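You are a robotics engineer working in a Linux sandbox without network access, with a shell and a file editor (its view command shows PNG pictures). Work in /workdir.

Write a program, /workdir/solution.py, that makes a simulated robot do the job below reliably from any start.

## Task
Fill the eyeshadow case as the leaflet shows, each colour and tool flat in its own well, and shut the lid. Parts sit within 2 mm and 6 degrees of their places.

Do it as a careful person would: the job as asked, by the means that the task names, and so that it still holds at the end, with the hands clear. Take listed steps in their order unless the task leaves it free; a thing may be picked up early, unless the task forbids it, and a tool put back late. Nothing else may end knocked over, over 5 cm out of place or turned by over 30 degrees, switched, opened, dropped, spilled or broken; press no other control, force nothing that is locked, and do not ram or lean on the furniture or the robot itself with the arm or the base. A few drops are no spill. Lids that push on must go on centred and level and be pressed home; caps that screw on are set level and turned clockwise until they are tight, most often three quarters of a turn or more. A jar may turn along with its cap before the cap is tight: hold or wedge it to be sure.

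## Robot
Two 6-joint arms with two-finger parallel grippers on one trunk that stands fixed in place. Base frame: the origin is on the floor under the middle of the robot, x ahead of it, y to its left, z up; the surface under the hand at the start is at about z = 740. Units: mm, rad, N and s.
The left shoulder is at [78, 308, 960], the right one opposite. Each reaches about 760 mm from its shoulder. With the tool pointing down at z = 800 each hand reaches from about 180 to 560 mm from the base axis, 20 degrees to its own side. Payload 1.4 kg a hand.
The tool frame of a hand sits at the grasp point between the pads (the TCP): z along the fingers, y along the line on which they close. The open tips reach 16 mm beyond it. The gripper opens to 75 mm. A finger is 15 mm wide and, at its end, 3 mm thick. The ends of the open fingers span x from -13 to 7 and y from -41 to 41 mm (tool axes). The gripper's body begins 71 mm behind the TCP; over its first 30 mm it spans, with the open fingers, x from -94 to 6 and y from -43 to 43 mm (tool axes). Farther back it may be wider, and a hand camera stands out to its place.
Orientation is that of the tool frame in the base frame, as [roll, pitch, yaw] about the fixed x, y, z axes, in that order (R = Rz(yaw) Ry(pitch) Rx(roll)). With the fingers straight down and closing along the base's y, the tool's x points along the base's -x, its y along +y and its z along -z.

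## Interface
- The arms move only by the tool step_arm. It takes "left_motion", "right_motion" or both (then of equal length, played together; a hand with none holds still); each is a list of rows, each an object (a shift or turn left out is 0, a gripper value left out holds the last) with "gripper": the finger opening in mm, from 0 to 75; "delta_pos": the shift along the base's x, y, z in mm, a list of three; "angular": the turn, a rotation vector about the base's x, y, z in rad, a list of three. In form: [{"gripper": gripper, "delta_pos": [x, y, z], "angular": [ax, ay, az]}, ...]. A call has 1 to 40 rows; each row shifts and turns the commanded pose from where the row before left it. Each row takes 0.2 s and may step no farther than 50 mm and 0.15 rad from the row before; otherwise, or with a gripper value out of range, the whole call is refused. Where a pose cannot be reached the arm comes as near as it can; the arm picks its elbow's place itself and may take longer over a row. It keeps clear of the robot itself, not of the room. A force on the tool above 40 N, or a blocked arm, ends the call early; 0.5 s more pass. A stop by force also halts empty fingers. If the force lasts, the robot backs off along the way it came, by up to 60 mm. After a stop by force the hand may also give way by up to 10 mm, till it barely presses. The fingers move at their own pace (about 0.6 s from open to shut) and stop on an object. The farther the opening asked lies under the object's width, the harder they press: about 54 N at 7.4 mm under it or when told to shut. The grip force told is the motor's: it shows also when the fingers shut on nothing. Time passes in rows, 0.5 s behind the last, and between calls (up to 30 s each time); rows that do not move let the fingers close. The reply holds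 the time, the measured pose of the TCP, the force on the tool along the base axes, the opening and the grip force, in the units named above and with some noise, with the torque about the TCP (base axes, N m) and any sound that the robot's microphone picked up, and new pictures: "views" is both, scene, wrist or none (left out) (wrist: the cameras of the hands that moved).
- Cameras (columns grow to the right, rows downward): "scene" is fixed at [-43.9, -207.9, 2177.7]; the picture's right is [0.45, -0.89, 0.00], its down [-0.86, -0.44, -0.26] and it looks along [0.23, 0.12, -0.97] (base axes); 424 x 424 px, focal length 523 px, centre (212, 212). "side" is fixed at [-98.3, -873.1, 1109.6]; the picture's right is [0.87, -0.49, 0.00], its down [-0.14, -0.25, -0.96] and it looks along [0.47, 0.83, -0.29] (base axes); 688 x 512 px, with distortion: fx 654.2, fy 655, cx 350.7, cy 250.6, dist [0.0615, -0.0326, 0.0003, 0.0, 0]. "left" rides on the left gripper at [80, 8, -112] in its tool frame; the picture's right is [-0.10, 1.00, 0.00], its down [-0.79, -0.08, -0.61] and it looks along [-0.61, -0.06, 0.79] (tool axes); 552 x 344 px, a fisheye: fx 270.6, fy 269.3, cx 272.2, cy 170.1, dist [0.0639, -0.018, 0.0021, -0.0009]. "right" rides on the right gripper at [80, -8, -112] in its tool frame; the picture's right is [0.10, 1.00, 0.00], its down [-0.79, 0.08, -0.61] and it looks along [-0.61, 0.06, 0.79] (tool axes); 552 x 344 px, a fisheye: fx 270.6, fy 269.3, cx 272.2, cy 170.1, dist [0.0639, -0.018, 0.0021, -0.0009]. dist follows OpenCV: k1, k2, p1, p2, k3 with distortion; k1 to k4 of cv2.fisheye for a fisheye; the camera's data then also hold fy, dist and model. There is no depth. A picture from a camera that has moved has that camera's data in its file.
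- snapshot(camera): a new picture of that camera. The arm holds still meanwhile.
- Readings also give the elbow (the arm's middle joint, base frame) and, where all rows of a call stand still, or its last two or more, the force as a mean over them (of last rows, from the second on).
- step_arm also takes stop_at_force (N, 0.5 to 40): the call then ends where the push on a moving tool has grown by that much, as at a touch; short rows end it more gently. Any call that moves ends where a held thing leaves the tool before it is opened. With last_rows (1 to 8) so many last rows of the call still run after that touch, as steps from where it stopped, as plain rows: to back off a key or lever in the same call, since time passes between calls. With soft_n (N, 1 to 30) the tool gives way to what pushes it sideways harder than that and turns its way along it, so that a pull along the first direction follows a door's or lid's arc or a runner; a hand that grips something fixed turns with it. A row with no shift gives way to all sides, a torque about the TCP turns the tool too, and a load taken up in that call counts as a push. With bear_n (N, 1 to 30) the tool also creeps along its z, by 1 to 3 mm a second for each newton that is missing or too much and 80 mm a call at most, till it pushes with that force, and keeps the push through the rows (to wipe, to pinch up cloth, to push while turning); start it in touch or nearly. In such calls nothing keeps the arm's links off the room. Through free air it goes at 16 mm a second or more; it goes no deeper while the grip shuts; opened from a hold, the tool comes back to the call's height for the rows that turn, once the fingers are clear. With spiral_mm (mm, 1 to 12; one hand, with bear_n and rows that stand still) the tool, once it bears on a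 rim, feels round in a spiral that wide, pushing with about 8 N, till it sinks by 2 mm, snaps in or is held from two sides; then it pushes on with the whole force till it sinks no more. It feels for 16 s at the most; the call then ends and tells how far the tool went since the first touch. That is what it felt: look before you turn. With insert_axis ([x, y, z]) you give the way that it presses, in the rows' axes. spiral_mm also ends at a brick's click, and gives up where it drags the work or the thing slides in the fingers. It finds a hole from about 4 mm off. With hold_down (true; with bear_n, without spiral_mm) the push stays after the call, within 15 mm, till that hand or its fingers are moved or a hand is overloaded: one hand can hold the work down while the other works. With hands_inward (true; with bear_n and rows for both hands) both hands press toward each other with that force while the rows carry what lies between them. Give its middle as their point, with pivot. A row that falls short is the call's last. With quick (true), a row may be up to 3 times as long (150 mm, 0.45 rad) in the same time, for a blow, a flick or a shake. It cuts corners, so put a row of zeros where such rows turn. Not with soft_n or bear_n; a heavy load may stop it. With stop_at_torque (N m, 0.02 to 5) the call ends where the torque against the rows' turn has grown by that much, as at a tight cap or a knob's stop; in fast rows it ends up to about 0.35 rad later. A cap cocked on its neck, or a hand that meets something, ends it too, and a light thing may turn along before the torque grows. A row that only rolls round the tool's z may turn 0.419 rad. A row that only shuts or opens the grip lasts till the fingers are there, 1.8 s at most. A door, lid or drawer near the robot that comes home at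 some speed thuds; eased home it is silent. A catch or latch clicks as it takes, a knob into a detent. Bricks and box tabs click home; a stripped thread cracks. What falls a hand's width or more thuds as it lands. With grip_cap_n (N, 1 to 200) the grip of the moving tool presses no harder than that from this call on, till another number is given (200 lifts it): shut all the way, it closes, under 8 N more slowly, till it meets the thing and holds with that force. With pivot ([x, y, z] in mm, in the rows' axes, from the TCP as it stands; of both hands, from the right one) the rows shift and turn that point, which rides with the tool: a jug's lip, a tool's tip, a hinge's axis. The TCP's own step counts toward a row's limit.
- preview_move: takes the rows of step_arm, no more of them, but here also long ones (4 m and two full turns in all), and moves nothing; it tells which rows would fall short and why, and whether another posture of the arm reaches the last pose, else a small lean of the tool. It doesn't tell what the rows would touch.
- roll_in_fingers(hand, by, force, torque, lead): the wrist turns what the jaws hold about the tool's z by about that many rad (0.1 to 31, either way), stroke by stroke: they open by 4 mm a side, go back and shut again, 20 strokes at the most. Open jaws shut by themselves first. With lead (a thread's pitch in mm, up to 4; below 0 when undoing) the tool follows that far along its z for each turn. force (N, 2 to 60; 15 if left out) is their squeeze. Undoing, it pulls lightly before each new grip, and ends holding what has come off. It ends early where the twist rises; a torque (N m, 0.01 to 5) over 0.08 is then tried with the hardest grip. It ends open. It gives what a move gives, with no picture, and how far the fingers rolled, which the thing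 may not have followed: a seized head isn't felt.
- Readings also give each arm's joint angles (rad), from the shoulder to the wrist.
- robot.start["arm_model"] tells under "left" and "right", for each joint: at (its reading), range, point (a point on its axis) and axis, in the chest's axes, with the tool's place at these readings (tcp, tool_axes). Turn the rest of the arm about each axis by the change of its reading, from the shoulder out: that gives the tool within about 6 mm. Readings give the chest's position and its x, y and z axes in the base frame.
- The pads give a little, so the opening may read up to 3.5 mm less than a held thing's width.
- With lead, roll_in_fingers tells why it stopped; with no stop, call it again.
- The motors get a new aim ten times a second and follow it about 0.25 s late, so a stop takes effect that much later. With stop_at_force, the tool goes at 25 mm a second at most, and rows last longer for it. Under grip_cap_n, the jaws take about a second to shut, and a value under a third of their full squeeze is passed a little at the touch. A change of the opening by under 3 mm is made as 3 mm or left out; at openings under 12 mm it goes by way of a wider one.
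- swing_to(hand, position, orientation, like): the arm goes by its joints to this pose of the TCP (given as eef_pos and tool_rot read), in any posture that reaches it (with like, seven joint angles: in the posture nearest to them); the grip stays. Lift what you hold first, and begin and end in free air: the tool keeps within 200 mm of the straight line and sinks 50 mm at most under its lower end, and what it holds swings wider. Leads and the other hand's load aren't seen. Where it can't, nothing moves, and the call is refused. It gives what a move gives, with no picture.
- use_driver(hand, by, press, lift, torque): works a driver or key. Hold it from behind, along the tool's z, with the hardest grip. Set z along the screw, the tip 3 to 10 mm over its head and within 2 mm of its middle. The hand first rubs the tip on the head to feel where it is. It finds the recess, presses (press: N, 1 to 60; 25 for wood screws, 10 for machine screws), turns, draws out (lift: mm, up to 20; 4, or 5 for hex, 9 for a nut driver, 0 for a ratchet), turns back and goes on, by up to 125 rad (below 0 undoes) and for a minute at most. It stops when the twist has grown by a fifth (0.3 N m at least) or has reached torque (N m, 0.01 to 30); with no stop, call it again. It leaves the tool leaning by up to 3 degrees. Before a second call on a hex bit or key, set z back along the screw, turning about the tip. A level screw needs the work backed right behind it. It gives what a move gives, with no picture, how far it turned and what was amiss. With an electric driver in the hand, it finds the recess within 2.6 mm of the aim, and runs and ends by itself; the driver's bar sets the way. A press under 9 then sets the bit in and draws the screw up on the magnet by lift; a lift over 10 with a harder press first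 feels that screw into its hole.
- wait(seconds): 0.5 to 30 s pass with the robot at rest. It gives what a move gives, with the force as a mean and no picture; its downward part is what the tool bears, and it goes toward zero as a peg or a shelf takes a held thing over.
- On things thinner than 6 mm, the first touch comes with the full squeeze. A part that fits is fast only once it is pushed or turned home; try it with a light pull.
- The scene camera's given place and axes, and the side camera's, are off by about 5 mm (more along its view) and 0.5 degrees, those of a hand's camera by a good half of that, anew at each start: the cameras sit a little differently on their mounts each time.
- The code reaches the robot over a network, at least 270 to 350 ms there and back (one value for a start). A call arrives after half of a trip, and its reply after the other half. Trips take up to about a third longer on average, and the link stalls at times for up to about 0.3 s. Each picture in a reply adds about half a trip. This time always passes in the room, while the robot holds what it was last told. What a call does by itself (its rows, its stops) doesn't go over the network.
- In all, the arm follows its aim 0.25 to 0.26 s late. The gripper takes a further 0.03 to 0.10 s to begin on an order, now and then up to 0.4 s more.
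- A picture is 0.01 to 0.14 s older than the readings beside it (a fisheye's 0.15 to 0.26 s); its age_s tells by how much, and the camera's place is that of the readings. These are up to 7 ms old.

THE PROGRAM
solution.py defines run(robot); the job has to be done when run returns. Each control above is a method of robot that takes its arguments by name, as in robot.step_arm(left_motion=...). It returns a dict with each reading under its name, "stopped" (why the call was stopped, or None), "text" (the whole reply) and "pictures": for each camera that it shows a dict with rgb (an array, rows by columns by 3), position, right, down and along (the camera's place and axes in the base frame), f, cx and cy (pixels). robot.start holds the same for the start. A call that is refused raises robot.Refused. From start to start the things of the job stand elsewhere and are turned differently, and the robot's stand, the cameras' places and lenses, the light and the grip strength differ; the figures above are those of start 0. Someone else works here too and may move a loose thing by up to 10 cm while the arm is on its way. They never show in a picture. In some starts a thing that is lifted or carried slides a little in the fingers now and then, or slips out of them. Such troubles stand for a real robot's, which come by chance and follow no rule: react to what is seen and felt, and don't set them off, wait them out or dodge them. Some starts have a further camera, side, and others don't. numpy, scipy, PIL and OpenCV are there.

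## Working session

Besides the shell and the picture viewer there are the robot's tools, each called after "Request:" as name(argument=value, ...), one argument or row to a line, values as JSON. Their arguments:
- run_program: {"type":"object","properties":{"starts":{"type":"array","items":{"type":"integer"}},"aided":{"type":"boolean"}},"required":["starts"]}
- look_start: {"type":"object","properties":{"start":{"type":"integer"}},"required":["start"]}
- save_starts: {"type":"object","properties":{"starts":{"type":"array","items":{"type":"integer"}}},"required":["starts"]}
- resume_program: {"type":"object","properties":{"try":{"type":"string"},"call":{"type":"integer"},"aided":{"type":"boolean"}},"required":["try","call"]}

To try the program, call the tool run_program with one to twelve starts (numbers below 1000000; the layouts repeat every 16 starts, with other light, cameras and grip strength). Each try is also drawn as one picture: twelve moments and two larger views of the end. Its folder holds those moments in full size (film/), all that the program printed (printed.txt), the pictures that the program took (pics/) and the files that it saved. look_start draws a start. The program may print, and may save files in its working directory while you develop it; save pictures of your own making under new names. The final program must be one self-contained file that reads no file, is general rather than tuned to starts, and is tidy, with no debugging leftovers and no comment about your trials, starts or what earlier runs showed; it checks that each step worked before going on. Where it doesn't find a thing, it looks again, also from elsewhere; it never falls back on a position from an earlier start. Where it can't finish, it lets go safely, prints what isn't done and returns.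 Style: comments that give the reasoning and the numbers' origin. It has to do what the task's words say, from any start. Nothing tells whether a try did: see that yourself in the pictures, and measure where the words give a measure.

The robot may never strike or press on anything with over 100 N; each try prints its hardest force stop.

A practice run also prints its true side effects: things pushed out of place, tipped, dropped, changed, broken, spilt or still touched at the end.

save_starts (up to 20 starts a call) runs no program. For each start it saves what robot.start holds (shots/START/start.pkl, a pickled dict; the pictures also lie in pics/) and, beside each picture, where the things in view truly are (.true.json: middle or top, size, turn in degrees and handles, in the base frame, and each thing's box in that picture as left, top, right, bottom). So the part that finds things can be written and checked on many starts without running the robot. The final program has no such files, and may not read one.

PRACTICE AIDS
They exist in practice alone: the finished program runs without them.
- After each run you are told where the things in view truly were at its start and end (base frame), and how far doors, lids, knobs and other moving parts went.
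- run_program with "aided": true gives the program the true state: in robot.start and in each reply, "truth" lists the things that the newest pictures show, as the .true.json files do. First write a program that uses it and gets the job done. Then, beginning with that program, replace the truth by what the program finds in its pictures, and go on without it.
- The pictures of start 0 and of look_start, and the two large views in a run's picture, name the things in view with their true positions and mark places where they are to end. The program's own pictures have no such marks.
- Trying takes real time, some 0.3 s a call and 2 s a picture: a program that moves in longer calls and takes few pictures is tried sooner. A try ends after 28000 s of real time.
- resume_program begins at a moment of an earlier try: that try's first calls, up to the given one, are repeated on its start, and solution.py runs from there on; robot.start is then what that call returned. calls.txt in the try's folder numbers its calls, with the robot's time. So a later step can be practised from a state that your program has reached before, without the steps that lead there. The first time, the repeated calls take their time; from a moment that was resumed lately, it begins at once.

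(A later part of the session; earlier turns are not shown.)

```bash
cd /workdir && cat dev/p1_core.py dev/p2_model.py dev/p3_arm.py
```

```text
"""Fill the eyeshadow case as its leaflet shows and shut the lid."""
import cv2
import numpy as np
from scipy import ndimage as ndi
from scipy.spatial.transform import Rotation

cv2.setNumThreads(1)
UP = np.array([0.0, 0.0, 1.0])
HANDS = ("left", "right")
rad = np.radians


# ---------------------------------------------------------------- small geometry

def unit(v):
    v = np.asarray(v, float)
    return v / np.maximum(np.linalg.norm(v, axis=-1, keepdims=True), 1e-12)


def turn(w):
    """Rotation matrix of a rotation vector."""
    return cv2.Rodrigues(np.asarray(w, float))[0]


def turn_of(R):
    """Rotation vector of a rotation matrix."""
    return Rotation.from_matrix(R).as_rotvec()


def wrap(a, period=2 * np.pi):
    return (a + period / 2) % period - period / 2


def heading(a):
    return np.array([np.cos(a), np.sin(a), 0.0])


def tool_axes(yaw, pitch=0.0):
    """Fingers down, camera toward -heading(yaw); pitch swings the tips ahead along the heading."""
    return turn([0, 0, yaw]) @ turn([0, -pitch, 0]) @ np.diag([-1.0, 1.0, -1.0])


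def solve(residual, x, spread, noise, soft, rounds=2):
    """Least squares with a zero-mean prior of the given spread; misfits beyond `soft` count less (Cauchy)."""
    x, prior = np.array(x, float), 1 / np.square(spread)
    for _ in range(rounds):
        r = residual(x)
        J = np.stack([(residual(x + 1e-3 * e) - r) / 1e-3 for e in np.eye(len(x))], 1)
        step = np.zeros(len(x))
        for scale in (4 * soft, 2 * soft, soft, soft, soft):
            w = 1 / (1 + ((r + J @ step) / scale) ** 2) / np.square(noise)
            step = -np.linalg.solve(J.T @ (J * w[:, None]) + np.diag(prior), J.T @ (w * r) + prior * x)
        x += step
    return x


# ---------------------------------------------------------------- pictures

class View:
    """A picture with its lens model and the place (p) and axes (R) of its camera."""

    def __init__(self, picture):
        self.rgb = np.asarray(picture["rgb"], np.float32)
        self.grey = self.rgb.mean(2)
        self.p = np.array(picture["position"], float)
        u, _, vt = np.linalg.svd(np.array([picture[k] for k in ("right", "down", "along")], float).T)
        self.R = u @ vt
        self.f = np.array([picture["f"], picture.get("fy", picture["f"])], float)
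        self.c = np.array([picture["cx"], picture["cy"]], float)
        self.fisheye = picture.get("model") == "fisheye"
        self.k = np.array(picture.get("dist", np.zeros(5)), float)
        self.hidden = np.zeros(self.grey.shape, np.uint8)

    def stretch(self, s):
        """Radial distortion factor for a squared angle (fisheye) or a squared tangent."""
        k = self.k
        if self.fisheye:
            return 1 + s * (k[0] + s * (k[1] + s * (k[2] + s * k[3])))
        return 1 + np.minimum(s, 1) * (k[0] + np.minimum(s, 1) * k[1])

    def pixel(self, X, p=None, R=None):
        d = (np.asarray(X, float) - (self.p if p is None else p)) @ (self.R if R is None else R)
        r = np.hypot(d[..., 0], d[..., 1]) + 1e-9
        t = np.arctan2(r, d[..., 2])
        t = np.minimum(t, 1.7) if self.fisheye else np.tan(np.minimum(t, 1.4))
        return d[..., :2] * (t * self.stretch(t * t) / r)[..., None] * self.f + self.c

    def ray(self, uv):
        a = (np.asarray(uv, float) - self.c) / self.f
        bent = t = np.linalg.norm(a, axis=-1) + 1e-9
        for _ in range(8):
            t = bent / self.stretch(t * t)
        t = t if self.fisheye else np.arctan(t)
        return np.concatenate([a * (np.sin(t) / bent)[..., None], np.cos(t)[..., None]], -1) @ self.R.T

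    def on_level(self, uv, z):
        d = self.ray(uv)
        return self.p + d * ((z - self.p[2]) / np.minimum(d[..., 2], -1e-3))[..., None]

    def sample(self, image, uv):
        uv = np.asarray(uv, np.float32)
        flat = uv.reshape(-1, 2)
        rows = -(-len(flat) // 1024)
        grid = np.resize(flat, (max(rows, 1) * 1024, 2)).reshape(-1, 1024, 2)
        out = cv2.remap(image, grid, None, cv2.INTER_CUBIC, borderMode=cv2.BORDER_REPLICATE)
        return out.reshape(-1, *image.shape[2:])[:len(flat)].reshape(uv.shape[:-1] + image.shape[2:])

    def shows(self, uv, margin=4):
        h, w = self.grey.shape
        u, v = np.round(uv[..., 0]).astype(int), np.round(uv[..., 1]).astype(int)
        inside = (u >= margin) & (u < w - margin) & (v >= margin) & (v < h - margin)
        return inside & (self.hidden[np.clip(v, 0, h - 1), np.clip(u, 0, w - 1)] == 0)


# ---------------------------------------------------------------- kinematics

class Chain:
    """One arm: a swivel, three parallel pitch joints, a sideways wrist joint and a roll."""
    USED = [0, 1, 3, 4, 5, 6]  # the third of the seven reported joints does not exist on this arm

    def __init__(self, model, chest, axes):
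        self.at = np.array(model["at"], float)[self.USED]
        self.range = np.array(model["range"], float)[self.USED]
        self.point = np.array(model["point"], float)[self.USED] @ axes + chest
        self.axis = unit(np.array(model["axis"], float)[self.USED] @ axes)
        self.tcp = np.array(model["tcp"], float) @ axes + chest
        u, _, vt = np.linalg.svd((np.array(model["tool_axes"], float) @ axes).T)
        self.R = u @ vt
        self.base = self.point[0]
        # The last two axes meet in a point that rides with the tool.
        s = np.linalg.lstsq(np.c_[self.axis[4], -self.axis[5]], self.point[5] - self.point[4], rcond=None)[0]
        wrist = self.point[4] + s[0] * self.axis[4]
        self.wrist = (wrist - self.tcp) @ self.R
        self.hand = np.linalg.norm(wrist - self.point[3])
        self.upper, self.fore = np.linalg.norm(np.diff(self.point[1:4], axis=0), axis=1)
        self.shoulder = np.array([np.linalg.norm((self.point[1] - self.base)[:2]), self.point[1, 2]])
        side = np.cross(UP, unit((wrist - self.base) * [1, 1, 0]))
        self.sense = np.sign([self.axis[0] @ UP, *(self.axis[1:4] @ side),
                              self.axis[4] @ np.cross(side, self.R[:, 2]), self.axis[5] @ self.R[:, 2]])
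        self.zero = self.angles(self.tcp, self.R)[0]

    def forward(self, q):
        R, t = np.eye(3), np.zeros(3)
        for point, axis, angle in zip(self.point, self.axis, q - self.at):
            Q = turn(axis * angle)
            R, t = R @ Q, t + R @ (point - Q @ point)
        return R @ self.tcp + t, R @ self.R

    def angles(self, p, R):
        """Link angles for a pose, and by how many mm the stretched arm would outreach it."""
        wrist = p + R @ self.wrist - self.base * [1, 1, 0]
        swivel = np.arctan2(wrist[1], wrist[0])
        x, _, z = (turn([0, 0, -swivel]) @ R).T
        hand = np.arctan2(-z[0], -z[2])
        along = np.array([-np.sin(hand), 0, -np.cos(hand)])
        across = np.array([along[2], 0, -along[0]])
        sideways = np.arctan2(-z[1], z @ along)
        roll = np.arctan2(x @ np.cross(z, across), x @ across)
        r, h = np.array([np.hypot(*wrist[:2]), wrist[2]]) - self.hand * along[::2] - self.shoulder
        d = np.hypot(r, h)
        a, b = self.upper, self.fore
        elbow = np.arccos(np.clip((d * d - a * a - b * b) / (2 * a * b), -1, 1))
        upper = np.arctan2(r, h) - np.arctan2(b * np.sin(elbow), a + b * np.cos(elbow))
        return np.array([swivel, upper, elbow, hand - upper - elbow, sideways, roll]), a + b - d

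    def inverse(self, p, R):
        angles, spare = self.angles(p, R)
        return self.at + (angles - self.zero) * self.sense, spare


# ---------------------------------------------------------------- edges

def trace(start, end, outward, count):
    """Points along a straight edge, as rows of place, direction and the way to its bright side."""
    start, end = np.array(start, float), np.array(end, float)
    share = (np.arange(count)[:, None] + 0.5) / count
    return np.stack(np.broadcast_arrays(start + share * (end - start), unit(end - start), outward), 1)


def across(view, edge):
    """Pixels of edge points and the picture's directions across the edge, toward its bright side."""
    uv = view.pixel(edge[:, 0])
    n = unit(view.pixel(edge[:, 0] + 0.1 * edge[:, 1]) - uv)[:, ::-1] * [1, -1]
    return uv, n * np.sign(((view.pixel(edge[:, 0] + 0.1 * edge[:, 2]) - uv) * n).sum(1, keepdims=True))


def profiles(view, image, uv, n, reach):
    """The image along each direction in quarter pixels, averaged over three pixels' width."""
    s = np.arange(-reach - 1, reach + 1.01, 0.25)
    t = n[:, ::-1] * [1, -1]
    at = uv[:, None] + n[:, None] * s[:, None]
    return s, sum(view.sample(image, at + k * t[:, None]) for k in (-1, 0, 1)) / 3


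def peaks(s, score):
    """Where each row of scores is highest, between samples, and that height (0 if it is at an end)."""
    k = score[:, 4:-4].argmax(1) + 4
    a, b, c = (score[np.arange(len(k)), k + i] for i in (-1, 0, 1))
    return s[k] + 0.125 * (a - c) / np.minimum(a - 2 * b + c, -1e-6), b * (k > 4) * (k < len(s) - 5)


def find_steps(view, edge, reach):
    """The dark-to-bright steps within `reach` pixels of an edge: model points, pixels found, normals."""
    uv, n = across(view, edge)
    seen = view.shows(uv - n * min(reach, 4)) & view.shows(uv + n * min(reach, 4))
    edge, uv, n = edge[seen], uv[seen], n[seen]
    s, grey = profiles(view, view.grey, uv, n, reach)
    offset, slope = peaks(s, 4 * ndi.gaussian_filter1d(grey, 2.0, axis=1, order=1))
    good = slope > 0.06 * grey.mean(1)
    return edge[good, 0], (uv + n * offset[:, None])[good], n[good]


def match(view, outlines, xs, ys, yaws, gap):
    """The shift and turn of some (image, edge) pairs that best puts dark inside the edges and light outside."""
    shifts = np.array([(x, y, 0) for x in xs for y in ys], np.float32)
    best = (-np.inf,)
    for yaw in yaws:
        score = 0
        for image, edge in outlines:
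            uv = [view.pixel((edge[:, 0] + d * edge[:, 2]) @ turn([0, 0, yaw]).T + shifts[:, None]) for d in (-gap, gap)]
            inner, outer = (view.sample(image, at) for at in uv)
            contrast = np.clip((outer - inner) / (np.abs(outer) + 5), -0.4, 0.4) / 0.4
            score = score + (contrast * view.shows(uv[0]) * view.shows(uv[1])).mean(1) / len(outlines)
        best = max(best, (score.max(), yaw, int(score.argmax())))
    return shifts[best[2]].astype(float), best[1], best[0]


def around(middle, span, step):
    return middle + step * np.arange(-(span // step), span // step + 1)


# ---------------------------------------------------------------- the things, as measured in the hand cameras

# All places are in the case's frame: origin in the middle of its top, x toward the hinge, y to the left.
CASE = np.array([80.4, 134.75])  # half sizes
BOARD = np.array([[-109.5, -342.3], [218.5, 342.3]])  # corners
WELL_Z, BOARD_Z, TABLE_Z = -3.8, -7.6, -19.6
PAN_HEIGHT = 9.0
LEAFLET, LEAN = (424.0, 304.0), rad(60)


def outside(xy, low, high):
    """Distance of points from a rectangle, below zero inside it."""
    d = np.maximum(low - xy[..., :2], xy[..., :2] - high)
    return np.minimum(d.max(-1), 0) + np.linalg.norm(np.maximum(d, 0), axis=-1)


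def ground(xy, grow=0.0):
    """Height of case, board or table under points, with their edges moved out by `grow`."""
    return np.where(outside(xy, -CASE, CASE) < grow, 0.0, np.where(outside(xy, *BOARD) < grow, BOARD_Z, TABLE_Z))


class Shape:
    """A pan: its half sizes, and the outline of the powder, which ends `rim` short of them."""

    def __init__(self, length, width, rim):
        self.round = length == width
        self.half = np.array([length, width]) / 2
        self.face = self.half - rim
        self.moments = self.face / (2 if self.round else np.sqrt(3))
        self.area = self.face.prod() * (np.pi if self.round else 4)
        if self.round:
            out = np.array([heading(a) for a in np.arange(48) * np.pi / 24])
            self.edge = np.stack([out * self.face[0], np.cross(UP, out), out], 1)
            self.corners = out[::2] * self.half[0]
        else:
            sides = []
            for axis in (0, 1):
                for sign in (-1, 1):
                    out, run = sign * np.eye(3)[axis], np.eye(3)[1 - axis] * (self.face[1 - axis] - 2)
                    sides.append(trace(out * self.face[axis] - run, out * self.face[axis] + run, out, 10 + 8 * axis))
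            self.edge = np.concatenate(sides)
            self.corners = np.array([[x, y, 0] for x in (-1, 0, 1) for y in (-1, 0, 1) if x or y]) * [*self.half, 0]

    def distance(self, X, p, R):
        """Distance of points from a pan whose face has this pose."""
        local = (X - p) @ R
        side = np.hypot(local[..., 0], local[..., 1]) - self.half[0] if self.round else outside(local, -self.half, self.half)
        return np.maximum(side, np.abs(local[..., 2] + PAN_HEIGHT / 2) - PAN_HEIGHT / 2)

    def hull(self, p, R):
        """Points round the top and the bottom of a pan whose face has this pose."""
        return p + np.concatenate([self.corners, self.corners - PAN_HEIGHT * UP]) @ R.T


ROUND, DEEP = Shape(27, 27, 0.6), Shape(49, 28, 0.65)

# The leaflet's view from above, row by row from the hinge and from left to right: each row's shape, x and pitch,
# and each powder's red, green and blue as multiples of the board's grey.
ROWS = [(DEEP, 55.2, 63.45, {"pearl": (1.45, 1.38, 1.27), "champagne": (1.3, 1.07, 0.78), "rose": (1.37, 0.97, 0.98),
                             "bronze": (1.0, 0.62, 0.41)}),
        (ROUND, 11.95, 42.3, {"white": (1.5, 1.49, 1.48), "yellow": (1.42, 1.19, 0.24), "orange": (1.5, 0.76, 0.28),
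                              "red": (1.2, 0.27, 0.3), "pink": (1.52, 0.87, 1.14), "purple": (0.68, 0.38, 0.97)}),
        (ROUND, -31.3, 42.3, {"green": (0.47, 0.91, 0.39), "teal": (0.19, 0.93, 0.95), "blue": (0.32, 0.55, 1.15),
                              "grey": (0.84, 0.85, 0.91), "brown": (0.68, 0.44, 0.28), "black": (0.22, 0.21, 0.22)})]
SHAPE = {name: shape for shape, _, _, row in ROWS for name in row}
COLOUR = {name: np.array(colour) for *_, row in ROWS for name, colour in row.items()}
WELL = {name: np.array([x, pitch * ((len(row) - 1) / 2 - k), WELL_Z + PAN_HEIGHT])
        for _, x, pitch, row in ROWS for k, name in enumerate(row)}
# What else has a pan's outline: the bare metal of one that lies face down, and an empty well.
OTHERS = {"metal": np.array([1.0, 0.98, 0.95]), "well": np.array([0.36, 0.35, 0.36])}


def case_outline(camera):
    """The dark case against the board: a wall that faces the camera shows its foot, the others their top."""
    sides = []
    for axis in (0, 1):
        for sign in (-1, 1):
            out, run = sign * np.eye(3)[axis], np.eye(3)[1 - axis] * (CASE[1 - axis] - 10)
            middle = out * CASE[axis] + UP * BOARD_Z * (camera @ out > CASE[axis])
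            sides.append(trace(middle - run, middle + run, out, int(CASE[1 - axis] / 2.5)))
    return np.concatenate(sides)


def frame_outline(corners, count):
    """The edges of a flat four-cornered thing."""
    corners = np.array(corners, float)
    return np.concatenate([trace(a, b, unit((a + b) / 2 - corners.mean(0)), count)
                           for a, b in zip(corners, np.roll(corners, -1, 0))])


def find_station(picture):
    """From the scene camera: the case's place and yaw in the base frame, the leaflet's in the case's, a score."""
    view = View(picture)
    view.p[2] -= 740 - TABLE_Z
    tint = 100 * (view.rgb[..., 0] - view.rgb[..., 2]) / (view.grey + 10)
    # Board and leaflet are grey and white on a table of warm wood.
    warmth = cv2.GaussianBlur(np.maximum(tint - np.percentile(tint, 10), 0) + 5, (0, 0), 0.8)
    (x0, y0), (x1, y1) = BOARD
    board = frame_outline([[x, y, BOARD_Z] for x, y in ((x0, y0), (x1, y0), (x1, y1), (x0, y1))], 9)
    outlines = [(view.grey, case_outline(np.zeros(3))[::6]), (warmth, board)]
    p, yaw, _ = match(view, outlines, around(450, 230, 12), around(0, 360, 12), around(0, 0.5, 0.07), 12)
    p, yaw, score = match(view, outlines, around(p[0], 16, 2), around(p[1], 16, 2), around(yaw, 0.07, 0.01), 4)
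    back = turn([0, 0, -yaw])
    view.p, view.R = back @ (view.p - p), back @ view.R
    top = LEAFLET[1] * np.array([np.cos(LEAN), 0, np.sin(LEAN)])
    sheet = np.array([[0, -1, 0], [0, 1, 0], [0, 1, 0], [0, -1, 0]]) * LEAFLET[0] / 2 + [0 * top, 0 * top, top, top]
    outlines = [(warmth, frame_outline(sheet + UP * TABLE_Z, 12))]
    at, turned, _ = match(view, outlines, around(270, 60, 8), around(0, 120, 8), around(0, 0.4, 0.04), 10)
    at, turned, _ = match(view, outlines, around(at[0], 12, 2), around(at[1], 12, 2), around(turned, 0.05, 0.01), 4)
    return p + UP * (740 - TABLE_Z), yaw, (at, turned), score


def finger_corners(width, side):
    """Corners of one finger in the tool frame: the tip's three, its back's knee and heel, the pad's heel."""
    corners = [[6.15, 0, 14.4], [6.15, 2.8, 14.4], [-4.3, 0, 14.4], [6.35, 7.47, -12.8], [6.5, 20.7, -45],
               [-53.9, 2.5, -40]]
    return (np.array(corners) + [0, width / 2, 0]) * [1, side, 1]


def finger_outline(width):
    lines = []
    for side in (-1, 1):
        inner, outer, rear, knee, heel, pad = finger_corners(width, side)
        lines += [trace(inner, outer, UP, 7)[2:5], trace(outer, knee, [0, side, 0], 12)[1:],
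                  trace(knee, heel, [0, side, 0], 16), trace(rear - [0, 0.8 * side, 0], pad, [0, -side, 0], 26)[5:]]
    return np.concatenate(lines)


# ---------------------------------------------------------------- an arm and its camera

class Arm:
    """An arm's readings and what has been learnt of where it truly is.

    The unknowns, with their likely size: the case's place and yaw as this arm sees it, the zero errors of five
    joints (the swivel's is part of the case's place), the sag of three, and the camera's shift and turn on its
    mount. Angles are in 0.01 rad, so that all are of one order.
    """
    SPREAD = np.array([15, 15, 4, 5] + [2, 2, 4, 4, 4] + [1, 1, 1] + [2.5] * 3 + [0.4] * 3)
    PLAY = np.array([2.5, 0, 0, 0, 1.5, 1.5]) * 1e-3
    FRICTION = np.array([7, 16, 15, 13, 9, 9]) * 1e-3
    # The readings give the camera's place only roughly rounded; this is their mean (place, turn in degrees).
    MOUNT = {"left": ([80.1, 7.9, -112.8], [-28.43, -31.38, 91.77]),
             "right": ([80.0, -7.9, -112.9], [-30.56, -27.72, 81.10])}

    def __init__(self, name, start):
        self.name, self.side = name, 1 if name == "left" else -1
        self.chain = Chain(start["arm_model"][name], np.array(start["chest position"]), np.array(start["chest axes"]))
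        self.origin, self.yaw = np.zeros(3), 0.0
        self.errors = np.zeros(len(self.SPREAD))
        self.learnt = self.errors.copy()
        self.board = np.full(3, 128.0)
        self.lag = np.array([-self.FRICTION, self.FRICTION])
        self.motors = None
        self.read(start)
        self.aim, self.opening = self.q.copy(), min(self.width, 75.0)

    def read(self, reply):
        R = Rotation.from_euler("xyz", reply[self.name + "_tool_rot"]).as_matrix()
        motors = self.chain.inverse(np.array(reply[self.name + "_eef_pos"], float), R)[0]
        # A link stays behind until its motor has crossed the play.
        self.q = motors if self.motors is None else np.clip(self.q, motors - self.PLAY, motors + self.PLAY)
        self.motors = motors
        self.width, self.squeeze = float(reply[self.name + "_grip_width"]), float(reply[self.name + "_grip_force"])

    def bend(self, q, errors):
        """True less read joint angles: the zero errors, and sag that grows with each link's lever."""
        links = np.cumsum(((q - self.chain.at) * self.chain.sense + self.chain.zero)[1:4])
        levers = np.cumsum((np.sin(links) * [0.5, 0.5, 0.5])[::-1])[::-1]
        return 0.01 * np.r_[0, errors[4:7] + errors[9:12] * levers, errors[7:9]]

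    def pose(self, q=None, errors=None):
        """The tool's place and axes in the case's frame."""
        q, errors = self.q if q is None else q, self.errors if errors is None else errors
        p, R = self.chain.forward(q + self.bend(q, errors))
        back = turn([0, 0, -self.yaw - 0.01 * errors[3]])
        return back @ (p - self.origin - errors[:3]), back @ R

    def joints(self, p, R):
        """The readings at which the tool has this pose, and the reach to spare there."""
        forth = turn([0, 0, self.yaw + 0.01 * self.errors[3]])
        q, spare = self.chain.inverse(forth @ p + self.origin + self.errors[:3], forth @ R)
        return q - self.bend(q - self.bend(q, self.errors), self.errors), spare

    def mount(self, errors=None):
        errors = self.errors if errors is None else errors
        place, turned = self.MOUNT[self.name]
        return place + errors[12:15], turn(0.01 * errors[15:18]) @ turn(rad(turned))

    def camera(self, q, errors=None):
        (p, R), (place, axes) = self.pose(q, errors), self.mount(errors)
        return p + R @ place, R @ axes

    def view(self, picture):
        """A picture just taken, placed in the case's frame, with the gripper masked."""
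        view = View(picture)
        view.q, view.width = self.q.copy(), self.width
        self.place(view)
        board = board_colour(view)
        view.board = self.board = self.board if board is None else board
        return view

    def place(self, view, margin=3):
        view.p, view.R = self.camera(view.q)
        view.hidden[:] = 0
        shapes = [np.array([[7, y, z] for y in (-48, 0, 48) for z in (-100, -57)])]
        for side in (-1, 1):
            inner, outer, rear, knee, heel, pad = finger_corners(view.width, side)
            down = np.array([0, side * 7, -18])
            shapes += [[inner, outer, rear, knee, (rear + pad) / 2],
                       [knee, (rear + pad) / 2, pad, pad + [-20, 0, -22], heel, heel + down, heel + [0, 0, -50]]]
        for shape in shapes:
            uv = view.pixel(np.array(shape), *self.mount())
            cv2.fillConvexPoly(view.hidden, cv2.convexHull(np.round(uv).astype(np.int32)), 1)
        view.hidden = cv2.dilate(view.hidden, np.ones((2 * margin + 1,) * 2, np.uint8))

    def calibrate(self, case_views, finger_views, reaches):
        """Fit the unknowns to the case's outline and to the fingers' own; gives the misfit on the case in px."""
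        for reach in reaches:
            fingers, cases = [], []
            for view in finger_views:
                view.p, view.R = self.mount()
                view.hidden[:] = 0
                fingers.append((view, *find_steps(view, finger_outline(view.width), min(reach, 3))))
            for view in case_views:
                self.place(view)
                cases.append((view, *find_steps(view, case_outline(view.p), reach)))

            def misfit(errors):
                # The joints' play blurs the case's evidence, the fingers' is sharp: it is weighted fourfold.
                mount = self.mount(errors)
                return np.concatenate(
                    [((v.pixel(X, *self.camera(v.q, errors)) - uv) * n).sum(1) for v, X, uv, n in cases]
                    + [4 * ((v.pixel(X, *mount) - uv) * n).sum(1) for v, X, uv, n in fingers])

            self.errors = solve(misfit, self.errors, self.SPREAD, 4.0, max(1.5, reach / 4), rounds=1)
        return np.median(np.abs(misfit(self.errors)[:sum(len(c[1]) for c in cases)])) if cases else 0.0

    def trim(self, view):
        """Take up the last millimetre from the case's outline in one picture, for the moves that follow it."""
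        spread = np.array([1.2, 1.2, 0.8, 0.15, 0.15, 0.15, 0.2, 0.2, 0.2])
        change = np.zeros(len(spread))
        for reach in (5, 2.5):
            X, uv, n = find_steps(view, case_outline(view.p), reach)
            change = solve(lambda d: ((view.pixel(X, *self.camera(view.q, self.learnt + np.r_[d, np.zeros(9)])) - uv) * n).sum(1),
                           change, spread, 1.0, 0.5, rounds=1)
            self.errors = self.learnt + np.r_[change, np.zeros(9)]
            view.p, view.R = self.camera(view.q)

    def base(self):
        return turn([0, 0, -self.yaw - 0.01 * self.errors[3]]) @ (self.chain.base - self.origin - self.errors[:3])

    def bearing(self, p):
        return np.arctan2(*(p - self.base())[1::-1])

    def effort(self, p, R):
        """How awkward a pose is: infinite out of reach, growing near the ends of the reach and of the joints."""
        q, spare = self.joints(p, R)
        room = np.minimum(q - self.chain.range[:, 0], self.chain.range[:, 1] - q).min()
        if spare < 2 or room < 0.06:
            return np.inf
        return (max(0, 1 - spare / 30) ** 2 * 3 + max(0, 1 - room / 0.4) ** 2 * 3 + 0.15 * q[5] ** 2
                + (np.arccos(np.clip(-R[2, 2], -1, 1)) / 0.6) ** 2)

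    def nearest(self, p, R):
        """Joints for a pose, drawn in toward the base as far as the reach demands."""
        for _ in range(4):
            q, spare = self.joints(p, R)
            if spare >= 1.5:
                break
            p = p - (2 - spare) * 1.1 * heading(self.bearing(p))
        return np.clip(q, self.chain.range[:, 0] + 0.03, self.chain.range[:, 1] - 0.03)

    def lead(self, change, share=1.0):
        """How far beyond a goal the aim must lie for friction to let each joint get there."""
        return share * np.where(change > 0, self.lag[1], self.lag[0]) * np.tanh(np.abs(change) / 0.002)

    def rows(self, aims):
        """The rows of step_arm that lead from the present aim through these."""
        poses = [self.chain.forward(q) for q in [self.aim, *aims]]
        return [{"delta_pos": (b[0] - a[0]).tolist(), "angular": turn_of(b[1] @ a[1].T).tolist(), "gripper": self.opening}
                for a, b in zip(poses, poses[1:])]

    def paced(self, corners, speed):
        """Aims along a polygon in joint space, starting and ending gently; `speed` is the top one in mm a row."""
        fine = np.concatenate([np.linspace(a, b, 8, endpoint=False) for a, b in zip([self.aim, *corners], corners)] + [corners[-1:]])
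        poses = [self.chain.forward(q) for q in fine]
        steps = [max(np.linalg.norm(b[0] - a[0]) / speed, np.linalg.norm(turn_of(b[1] @ a[1].T)) / min(0.13, speed / 150), 1e-6)
                 for a, b in zip(poses, poses[1:])]
        way = np.r_[0, np.cumsum(steps)]
        count = int(np.ceil(way[-1] + min(3, 2 * np.sqrt(way[-1]))))
        pace = np.minimum(np.minimum(np.arange(count), np.arange(count)[::-1]) + 0.5, 3)
        marks = np.cumsum(pace) / pace.sum() * way[-1]
        return np.array([np.interp(marks, way, joint) for joint in fine.T]).T

    def find_fingers(self, view):
        """Slide the mount till the fingers' outline lies on that in the picture, then fit it."""
        edge, best = finger_outline(view.width), (-np.inf, None)
        for dx in np.arange(-9, 9.1, 1.5):
            for dy in np.arange(-8, 8.1):
                self.errors[12:14] = dx, dy
                view.p, view.R = self.mount()
                uv, n = across(view, edge)
                contrast = view.sample(view.grey, uv + 2 * n) - view.sample(view.grey, uv - 2 * n)
                best = max(best, (np.minimum(contrast, 40).sum(), (dx, dy)))
        self.errors[12:14] = best[1]
        self.calibrate([], [view], (3, 3))

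    def find_case(self, view, span):
        """Shift and turn the case till its outline has dark inside and light outside."""
        self.place(view, 6)
        outline = [(cv2.GaussianBlur(view.grey, (0, 0), 2), case_outline(view.p)[::2])]
        shift, yaw, _ = match(view, outline, around(0, span, 4), around(0, span, 4), around(0, span / 400, 0.02), 5)
        self.errors[:3] += turn([0, 0, self.yaw + 0.01 * self.errors[3]]) @ shift
        self.errors[3] += 100 * yaw
```

```bash
cd /workdir && cat dev/p4_pans.py dev/p5_room.py dev/p6_move.py
```

```text
# ---------------------------------------------------------------- finding pans

# Brightness, and two colour differences that count double: the metal round the powder has every brightness.
OPPONENT = np.array([[1, 1, 1], [3, -3, 0], [1.7, 1.7, -3.4]], np.float32).T / 3


def board_colour(view):
    """The grey board's colour in this picture, against which all others are taken; None if it is not in sight."""
    x, y = np.meshgrid(np.arange(-100, 215, 12.0), np.arange(-330, 335, 12.0))
    X = np.stack([x.ravel(), y.ravel(), np.full(x.size, BOARD_Z)], 1)
    X = X[(np.abs(X[:, 1]) > CASE[1] + 12) | (X[:, 0] < -CASE[0] - 8)]
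    uv = view.pixel(X)
    seen = view.shows(uv, 8) & (unit(X - view.p)[:, 2] < -0.4)
    return np.median(view.sample(view.rgb, uv[seen]), axis=0) if seen.sum() > 20 else None


def patches(view):
    """Outlines of evenly coloured, convex patches that could be a pan's face."""
    smooth = cv2.GaussianBlur(np.sqrt(view.rgb + 8), (0, 0), 1.0) @ OPPONENT
    slope = np.sqrt((cv2.Sobel(smooth, -1, 1, 0) ** 2 + cv2.Sobel(smooth, -1, 0, 1) ** 2).sum(2))
    found = []
    for level in np.percentile(slope, 35) * np.array([9, 5.5, 3.6, 2.6, 2.0]):
        even = cv2.morphologyEx(((slope < level) & (view.hidden == 0)).astype(np.uint8), cv2.MORPH_OPEN, np.ones((3, 3)))
        _, labels, stats, middles = cv2.connectedComponentsWithStats(even, connectivity=4)
        spots = view.on_level(middles, BOARD_Z)
        mm = np.linalg.norm(spots - view.p, axis=1) / view.f[0]
        area = stats[:, 4] * mm ** 2
        for k in np.nonzero((stats[:, 4] > 25) & (area > 60) & (area < 2000) & (mm < 2))[0]:
            x, y, w, h, count = stats[k]
            hull = cv2.convexHull(np.argwhere(labels[y:y + h, x:x + w] == k)[:, ::-1].astype(np.int32))[:, 0] + [x, y]
            if count > 0.85 * cv2.contourArea(hull) and all(np.linalg.norm(middles[k] - m) > 2.5 for m, _ in found):
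                # The slope at an edge is some two pixels wide.
                ring = 2.2 * np.array([heading(a)[:2] for a in np.arange(12) * np.pi / 6])
                found.append((middles[k], cv2.convexHull((hull[:, None] + ring).reshape(-1, 2).astype(np.float32))[:, 0]))
    return [hull for _, hull in found]


def poses_of(view, uv, shape):
    """The poses in which a face of this shape has the outline's middle and second moments."""
    rays = view.ray(uv)
    axis = unit(rays.mean(0))
    right = unit(np.cross(view.R[:, 1], axis))
    frame = np.c_[right, np.cross(axis, right), axis]
    flat = 1000 * rays @ frame[:, :2] / (rays @ axis)[:, None]
    m = cv2.moments(flat.astype(np.float32))
    middle = np.array([m["m10"], m["m01"]]) / m["m00"]
    sizes, axes = np.linalg.eigh(np.array([[m["mu20"], m["mu11"]], [m["mu11"], m["mu02"]]]) / m["m00"])
    root = axes * np.sqrt(np.maximum(sizes, 1e-3)) @ axes.T
    # Stretched to equal moments a rectangle is a square, whose sides show its turn.
    angle = rad(cv2.minAreaRect(((flat - middle) @ np.linalg.inv(root)).astype(np.float32))[2])
    for spin in (0.0,) if shape.round else (angle, angle + np.pi / 2):
        A = root @ turn([0, 0, spin])[:2, :2] / shape.moments
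        _, s, vt = np.linalg.svd(A)
        for sign in (-1, 1):
            long, short = (frame @ np.vstack([A / s[0], sign * np.sqrt(1 - (s[1] / s[0]) ** 2) * vt[1]])).T
            yield view.p + frame @ np.r_[middle, 1000] / s[0], np.c_[long, -short, np.cross(short, long)]


def placed(edge, p, R):
    edge = edge @ R.T
    edge[:, 0] += p
    return edge


class Sight:
    """Where a face's outline runs in one picture: going outward, the first clear step away from its colour."""

    def __init__(self, view, shape, p, R, reach, grow=0.0):
        self.view = view
        inner = view.pixel(p + np.concatenate([shape.edge[::2, 0] * 0.3, shape.edge[:, 0] * 0.62]) @ R.T)
        inner = view.sample(view.rgb, inner[view.shows(inner, 1)])
        edge = shape.edge.copy()
        edge[:, 0] += grow * edge[:, 2]
        uv, n = across(view, placed(edge, p, R))
        seen = view.shows(uv - n * reach, 2) & view.shows(uv + n * 2, 2)
        self.index, self.uv, self.n = np.zeros(0, int), uv[:0], n[:0]
        self.shown, self.colour, self.grain, self.rim = seen.mean(), np.ones(3), np.inf, 0.0
        if len(inner) < 12 or seen.sum() < 8:
            return
        self.colour = np.median(inner, axis=0)
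        self.grain = np.median(np.linalg.norm((inner - self.colour) @ OPPONENT, axis=1))
        s, rgb = profiles(view, view.rgb, uv[seen], n[seen], reach)
        change = ndi.gaussian_filter1d((rgb - self.colour) @ OPPONENT, 2.0, axis=1)
        slope = 4 * np.gradient(np.linalg.norm(change, axis=2), axis=1)
        least = np.maximum(0.4 * slope.max(1, keepdims=True), 2.5)
        top = (slope >= least) & (slope >= np.roll(slope, -1, 1)) & (slope >= np.roll(slope, 1, 1))
        first = top[:, 2:].argmax(1) + 2
        offset, height = peaks(s, np.where(np.arange(len(s)) <= first[:, None] + 1, slope, 0))
        good = height >= least[:, 0]
        self.index, self.uv, self.n = np.nonzero(seen)[0][good], (uv[seen] + n[seen] * offset[:, None])[good], n[seen][good]
        if good.any():
            beyond = np.minimum(first + 3, len(s) - 1)
            self.rim = np.median(change[np.arange(len(first)), beyond, 0][good])

    def misfit(self, shape, p, R, grow, shift=0.0):
        edge = shape.edge[self.index]
        return ((self.view.pixel(p + (edge[:, 0] + grow * edge[:, 2]) @ R.T) + shift - self.uv) * self.n).sum(1)


class Fit:
    """The pose of a face that best explains some sights, held near (p, R) within `spread` (mm and 0.01 rad)."""

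    def __init__(self, shape, sights, p, R, spread, floor=None, grow=0.0, give=0.3):
        def pose(x):
            return p + x[:3], turn(0.01 * x[3:6]) @ R

        def misfit(x):
            # Each earlier picture may be shifted a little: the camera's place is not known as sharply.
            at, axes = pose(x)
            shifts = np.r_[x[7:], 0, 0].reshape(-1, 2)
            out = [s.misfit(shape, at, axes, grow + x[6], d) for s, d in zip(sights, shifts)]
            if floor is not None:
                out.append(np.full(25, 0.2 * (shape.hull(at, axes)[:, 2].min() - floor)))
            return np.concatenate(out)

        spread = np.r_[spread, give, np.full(2 * len(sights) - 2, 1.2)]
        x = solve(misfit, np.zeros(len(spread)), spread, 0.7, 0.5, rounds=3)
        self.shape, self.sights, (self.p, self.R), self.grow = shape, sights, pose(x), grow + x[6]
        r = misfit(x)
        count = sum(len(s.index) for s in sights)
        shown = sum(s.shown for s in sights) * len(shape.edge)
        self.support = (np.abs(r[:count]) < 0.7).sum() / max(shown, 1)
        self.cost = 0.5 * np.log1p((r / 0.5) ** 2).sum() + 0.8 * (shown - count) + ((x / spread) ** 2).sum()
        self.tilt = np.arccos(np.clip(self.R[2, 2], -1, 1))


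FREE = np.array([30, 30, 30, 50, 50, 50])
FLAT = np.array([30, 30, 1.0, 1.0, 1.0, 50])


def levelled(R):
    return turn([0, 0, np.arctan2(R[1, 0], R[0, 0])])


def rest(shape, sights, p, R):
    """The likeliest way in which a pan near this pose rests: flat on a surface, or leaning with its foot on one."""
    eye, fits = sights[-1].view.p, []
    for floor in (TABLE_Z, BOARD_Z, 0.0, WELL_Z):
        for axes, spread in ((levelled(R), FLAT), (R, FREE)):
            flat = spread is FLAT
            rise = -shape.hull(np.zeros(3), axes)[:, 2].min()
            scale = (floor + rise - eye[2]) / (p[2] - eye[2])
            at = eye + (p - eye) * scale
            hull = shape.hull(at, axes)
            foot = at if flat else hull[hull[:, 2].argmin()]
            surface = 0.0 if floor == WELL_Z else floor
            if abs(scale - 1) > 0.17 or not ground(foot, -4) <= surface <= ground(foot, 4) or (flat and R[2, 2] < 0.9):
                continue
            fit = Fit(shape, sights, at, axes, spread, None if flat else floor)
            hull = shape.hull(fit.p, fit.R)
            # Nothing reaches into the board, and a pan can only lean where there is an edge to lean on.
            fit.cost += max(0, (np.minimum(ground(hull, -2), BOARD_Z) - hull[:, 2]).max() - 1.5) ** 2
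            if not flat:
                propped = floor == WELL_Z or (ground(hull, 3).max() > floor and fit.tilt > 0.2)
                fit.cost += 3 if propped or fit.tilt > 1.35 else 9
            fit.floor, fit.flat = floor, flat
            fits.append(fit)
    return min(fits, key=lambda f: f.cost, default=None)


def name_of(shape, colour, tilt=0.0):
    """The name that fits a colour best, and how badly. Shade changes the brightness much, the hue little."""
    names = {**{n: c for n, c in COLOUR.items() if SHAPE[n] is shape}, **OTHERS}
    known = np.array(list(names.values()))
    shade = np.log(colour.sum() / known.sum(1))
    hue = np.log((colour / np.exp(shade)[:, None] + 0.2) / (known + 0.2))
    misfit = np.hypot(np.linalg.norm(hue, axis=1) / 0.05, (shade + 0.2 * tilt) / (0.16 + 0.08 * tilt))
    return list(names)[misfit.argmin()], misfit.min()


def named(fit):
    sight = fit.sights[-1]
    fit.name, fit.doubt = name_of(fit.shape, sight.colour / sight.view.board, fit.tilt)
    if fit.name in ("black", "well"):
        fit.name = "black" if sight.rim > 0.08 * sight.view.board.mean() and fit.grow < 0.8 else "well"
    fit.doubt += 8 * (1 - fit.support) + np.linalg.norm(fit.p - sight.view.p) / 200
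    return fit


def follow(view, shape, p, R, reaches=(3.5, 2.5), spread=FREE):
    """The face near a guessed pose, by its true size; None if its outline is not there."""
    for reach in reaches:
        fit = Fit(shape, [Sight(view, shape, p, R, reach)], p, R, spread, give=0.01)
        p, R = fit.p, fit.R
        if fit.support < 0.4:
            return None
    return fit if fit.support > 0.7 else None


def find_pans(view, near=None, radius=0.0):
    """All faces in a picture, or those round a place, each as the list of its possible poses, best first."""
    found = []
    for uv in patches(view):
        spot = view.on_level(uv.mean(0), BOARD_Z)
        away = np.linalg.norm(spot - view.p)
        if near is not None and np.linalg.norm((spot - near)[:2]) > radius + 20 or view.p[2] < 0.3 * away:
            continue
        fits = []
        colour = np.median(view.sample(view.rgb, (uv + uv.mean(0)) / 2), axis=0) / view.board
        for shape in (ROUND, DEEP):
            if min(name_of(shape, colour, tilt)[1] for tilt in (0, 1.2)) > 6:
                continue
            for p, R in poses_of(view, uv, shape):
                if abs(np.linalg.norm(p - view.p) / away - 1) < 0.3 and R[2, 2] > -0.3 and unit(view.p - p) @ R[:, 2] > 0.22:
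                    fit = follow(view, shape, p, R)
                    if fit and fit.sights[0].shown > 0.6:
                        fits.append(rest(shape, fit.sights, fit.p, fit.R))
        fits = [named(f) for f in fits if f and f.support > 0.7 and unit(view.p - f.p) @ f.R[:, 2] > 0.22]
        fits = sorted((f for f in fits if f.name != "well" and f.doubt < 8), key=lambda f: f.cost / len(f.shape.edge))
        if fits:
            found.append([f for f in fits if f.shape is fits[0].shape])
    found.sort(key=lambda fits: fits[0].cost)
    return [f for k, f in enumerate(found) if all(np.linalg.norm(f[0].p - g[0].p) > 9 for g in found[:k])]


# ---------------------------------------------------------------- what the hands must keep off

TIP = 16.0
HINGE, LID_LENGTH, LID_OPEN = np.array([83.0, 0, 4.0]), 160.0, rad(150)


def finger_points(width):
    """Points on the fingers, in the tool frame: the tips, the slanting rear edge, the front edge and the back."""
    one = [[x, y, TIP] for x in (6.2, 1, -4.3) for y in (0, 2.8)]
    one += [[-9, 0, 10], [-14, 0, 4], [-14, 4.5, 4], [-29, 0, -13], [-29, 7.5, -13], [-54, 2, -40], [-54, 19, -40]]
    one += [[6.2, 0, 6], [6.2, 4.5, 6], [6.3, 0, -13], [6.3, 7.5, -13], [6.4, 14, -30], [6.5, 21, -45]]
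    return np.concatenate([(np.array(one) + [0, width / 2, 0]) * [1, side, 1] for side in (-1, 1)])


def body_points(width):
    """Points on the gripper's body, its motor and the camera on its stalk."""
    half = max(43, width / 2 + 28)
    points = [[x, y, z] for x in (8, -43, -94) for y in (-half, 0, half) for z in (-65, -100)]
    points += [[-44 + x, y, z] for x, y in ((45, 0), (-45, 0), (0, 45), (0, -45)) for z in (-150, -210)]
    return np.array(points + [[80 + x, y, -112 + z] for x, z in ((-16, 10), (10, 18), (20, -8)) for y in (-22, 22)])


class Room:
    """The fixed things round the case, and the loose ones as last seen."""

    def __init__(self, leaflet, bases):
        self.leaflet, self.bases = leaflet, bases
        self.loose = []
        self.lid_open = True

    def fixed(self, X):
        """Distance of points from leaflet, lid, tool rests, tray and the robot itself."""
        x, y, z = np.moveaxis(X, -1, 0)
        u, v, w = np.moveaxis((X - self.leaflet[0] - UP * TABLE_Z) @ turn([0, 0, self.leaflet[1]]), -1, 0)
        parts = [np.maximum.reduce([w * np.cos(LEAN) - u * np.sin(LEAN), np.abs(v) - LEAFLET[0] / 2, w - LEAFLET[1]]),
                 np.maximum(outside(X, np.array([68, -275]), np.array([190, -192])), z - 5),
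                 np.maximum.reduce([y + 368, 85 - x, z - 25]),
                 np.maximum(x - self.bases[0][0] - 95, z - TABLE_Z)]
        parts += [np.hypot(x - b[0], y - b[1]) - 65 for b in self.bases]
        parts.append(np.hypot(x - self.bases[0][0] + 60, y - (self.bases[0][1] + self.bases[1][1]) / 2) - 70)
        if self.lid_open:
            above = (z - HINGE[2]) * -np.cos(LID_OPEN) - (x - HINGE[0]) * np.sin(LID_OPEN)
            parts.append(np.maximum(outside(X, np.array([HINGE[0], -CASE[1]]), np.array([232, CASE[1]])), above - 3))
        return np.minimum.reduce(parts)

    def gap(self, X, but=None):
        """Distance of points from everything but the ground and the thing at the place `but`."""
        gap = self.fixed(X)
        middle = X.reshape(-1, 3).mean(0)
        span = np.linalg.norm(X - middle, axis=-1).max()
        for fit in self.loose:
            if np.linalg.norm(fit.p - middle) < span + 45 and (but is None or np.linalg.norm(fit.p - but) > 14):
                gap = np.minimum(gap, fit.shape.distance(X, fit.p, fit.R))
        return gap

    def crowding(self, p, R, width, but=None, low=False):
        """A cost for how near a hand comes to things; infinite where it would touch. `low`: the tips work on the ground."""
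        fingers, body = (p + points @ R.T for points in (finger_points(width), body_points(width)))
        X = np.concatenate([fingers, body])
        gap = np.minimum(self.gap(X, but), X[:, 2] - ground(X, 3) + np.r_[np.full(len(fingers), 99.0 * low), np.zeros(len(body))])
        tight = min(gap[:len(fingers)].min() + 2, gap[len(fingers):].min() - 2)
        return np.inf if tight < 0 else 6 * max(0, 1 - tight / 9) ** 2


# ---------------------------------------------------------------- moving

class Stuck(Exception):
    """A step cannot be done from where things are."""


class Mover:
    """The two arms, moved one at a time while the other waits at its side of the table."""

    def __init__(self, robot):
        self.robot = robot
        self.arms = [Arm(name, robot.start) for name in HANDS]
        self.room, self.busy, self.stopped = None, None, None

    def send(self, arm, aims=(), still=0, look=False, learn=True, **options):
        """Run the arm through these aims. Gives its camera's view if asked; self.stopped tells of an early end."""
        aims = list(aims)
        aims += [aims[-1] if aims else arm.aim] * (still + 2 * look)
        while True:
            part, aims = aims[:40], aims[40:]
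            before = arm.q
            reply = self.robot.step_arm(**{arm.name + "_motion": arm.rows(part)}, **options,
                                        **({"views": "wrist"} if look and not aims else {}))
            for each in self.arms:
                each.read(reply)
            self.stopped = reply["stopped"]
            arm.aim = arm.motors.copy() if self.stopped else part[-1]
            if self.stopped:
                LOG('STOPPED', self.stopped) #DEV
            if self.stopped or not aims:
                break
        if learn and not self.stopped:
            # A joint that has just moved trails its aim by its friction.
            lag = arm.aim - arm.q
            for k, way in enumerate((-1, 1)):
                fresh = (way * (arm.q - before) > 0.004) & (way * lag > 0.2 * arm.FRICTION) & (way * lag < 2.2 * arm.FRICTION)
                arm.lag[k] += 0.25 * fresh * (lag - arm.lag[k])
        if look:
            return arm.view(reply["pictures"][arm.name]) if arm.name in reply["pictures"] else self.snap(arm)

    def snap(self, arm):
        return self.send(arm, look=True, learn=False)

    def grip(self, arm, opening, look=False):
        """Move the fingers alone. Their jolt shakes the joints toward the aim, so the aim is first set where they are."""
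        self.send(arm, [arm.motors], learn=False) if np.abs(arm.aim - arm.motors).max() > 0.004 else None
        arm.opening = float(opening)
        return self.send(arm, still=3, look=look, learn=False)

    def glide(self, arm, p, R, speed=12, share=0.8, look=False):
        """One short move, with allowance for friction."""
        goal = arm.nearest(p, R)
        return self.send(arm, arm.paced([goal + arm.lead(goal - arm.q, share)], speed), still=1, look=look)

    def creep(self, arm, p, R, within=0.8, tries=5):
        """Close in on a pose: each joint that is short gets its aim moved on by what is missing."""
        for _ in range(tries):
            at, axes = arm.pose()
            turned = turn_of(R @ axes.T)
            if np.linalg.norm(p - at - np.cross(turned, TIP * axes[:, 2]) * 0) < within and np.linalg.norm(turned) < 0.02:
                break
            goal = arm.nearest(p, R)
            missing, lag = goal - arm.q, arm.aim - arm.q
            lead = arm.lead(missing, 0.85)
            lead = np.where(lag * np.sign(missing) > np.abs(lead), lag, lead)
            short = np.abs(missing) > 0.0012 * within * np.array([1, 1, 1, 2, 3, 6])
            aim = np.where(short, goal + np.clip(lead, -2.5 * arm.FRICTION, 2.5 * arm.FRICTION), arm.aim)
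            self.send(arm, np.linspace(arm.aim, aim, 3)[1:])
        LOG('creep', _, p - arm.pose()[0], np.degrees(turn_of(R @ arm.pose()[1].T))) #DEV
        return np.linalg.norm(p - arm.pose()[0])

    def route(self, arm, p, R, but=None):
        """Joint poses that lead to a pose, as low as is clear: what slips out on the way should not fall far."""
        (here, axes), goal, width = arm.pose(), arm.nearest(p, R), max(arm.width, arm.opening)
        points = np.concatenate([finger_points(width), body_points(width)])
        best = (-np.inf, None)
        for height in (-99, 32, 50, 80, 130, 170):
            for front in (False, True):
                ends = [(at + UP * max(0, height - at[2]), a) for at, a in ((here, axes), (p, R))]
                poses = ends[:1] + [(np.r_[min(at[0], 20), at[1:]], a) for at, a in ends if front and at[0] > 20] + ends[1:]
                corners = [arm.q] + [arm.nearest(*pose) for pose in poses] + [goal]
                way = [arm.pose(q) for a, b in zip(corners[1:-2], corners[2:-1]) for q in np.linspace(a, b, 14)]
                X = np.array([at + points @ a.T for at, a in way])
                gap = np.minimum(self.room.gap(X, but), X[..., 2] - ground(X, 5)).min(1)
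                # The arm strays some 10 mm from a fast path; a held pan hangs 5 mm below the tips.
                spare = gap.min() - min(16, max(gap[0], 6) - 1, max(gap[-1], 6) - 1) if height < 0 else gap.min() - 16
                if spare >= 0 and (height > 0 or gap.min() > 14 or np.linalg.norm(p - here) < 25):
                    return corners[1:]
                if gap.min() > best[0] + 2 and height > 0:
                    best = (gap.min(), corners[1:])
        LOG('tight route', best[0]) #DEV
        return best[1]

    def travel(self, arm, p, R, opening=None, look=False, but=None):
        if self.busy not in (None, arm):
            self.park(self.busy)
        self.busy = arm
        if opening is not None:
            arm.opening = float(opening)
        corners = self.route(arm, p, R, but)
        last = next((c for c in corners[-2::-1] if np.abs(c - corners[-1]).max() > 0.01), arm.q)
        # Coming down, the soft arm is late anyway; the allowance for friction is kept small.
        corners[-1] = corners[-1] + arm.lead(corners[-1] - last, 0.6)
        return self.send(arm, arm.paced(corners, 42), still=1, look=look)

    def parking(self, arm):
        p = arm.chain.base * [1, 1, 0] + [170, 190 * arm.side, 930]
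        return arm.chain.inverse(p, tool_axes(0.84 * arm.side))[0]

    def park(self, arm):
        q = self.parking(arm)
        corners = self.route(arm, *arm.pose(q)) if self.room else [q]
        self.send(arm, arm.paced(corners, 45))
        self.busy = None

    def look_at(self, arm, target, distance=175, facing=(), unlike=(), opening=None):
        """A picture of a place. The camera should see the sides `facing`, and not from the directions `unlike`."""
        place, _ = arm.mount()
        width = arm.opening if opening is None else opening
        options = []
        for yaw in arm.bearing(target) + rad([0, -30, 30, -60, 60, -90, 90, -110, 110]):
            for pitch in rad([0, 15, 30, 42, -18]):
                R = tool_axes(yaw, pitch)
                # The picture is free of the fingers up to 29 degrees from the tool's axis, and wide to the sides.
                for aside in (0, -0.5, 0.5):
                    sight = R @ unit([-0.33, aside, 1])
                    for far in (1, 1.25, 1.6):
                        p = target - sight * distance * far - R @ place
                        cost = 0.5 * arm.effort(p, R) + 3 * (far - 1) + abs(aside) + 0.2 * abs(wrap(yaw - arm.bearing(target)))
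                        cost += sum(12 * max(0, 0.75 + sight @ n) for n in facing)
                        cost += sum(14 * max(0, 0.5 - np.linalg.norm(sight - unit(target - eye))) for eye in unlike)
                        if cost < np.inf and p[2] > 22:
                            options.append((cost, len(options), p, R))
        for cost, _, p, R in sorted(options):
            if self.room.crowding(p - 10 * UP, R, width) < 1.5:
                return self.travel(arm, p, R, opening, look=True)
        raise Stuck("no clear place to look from")
```

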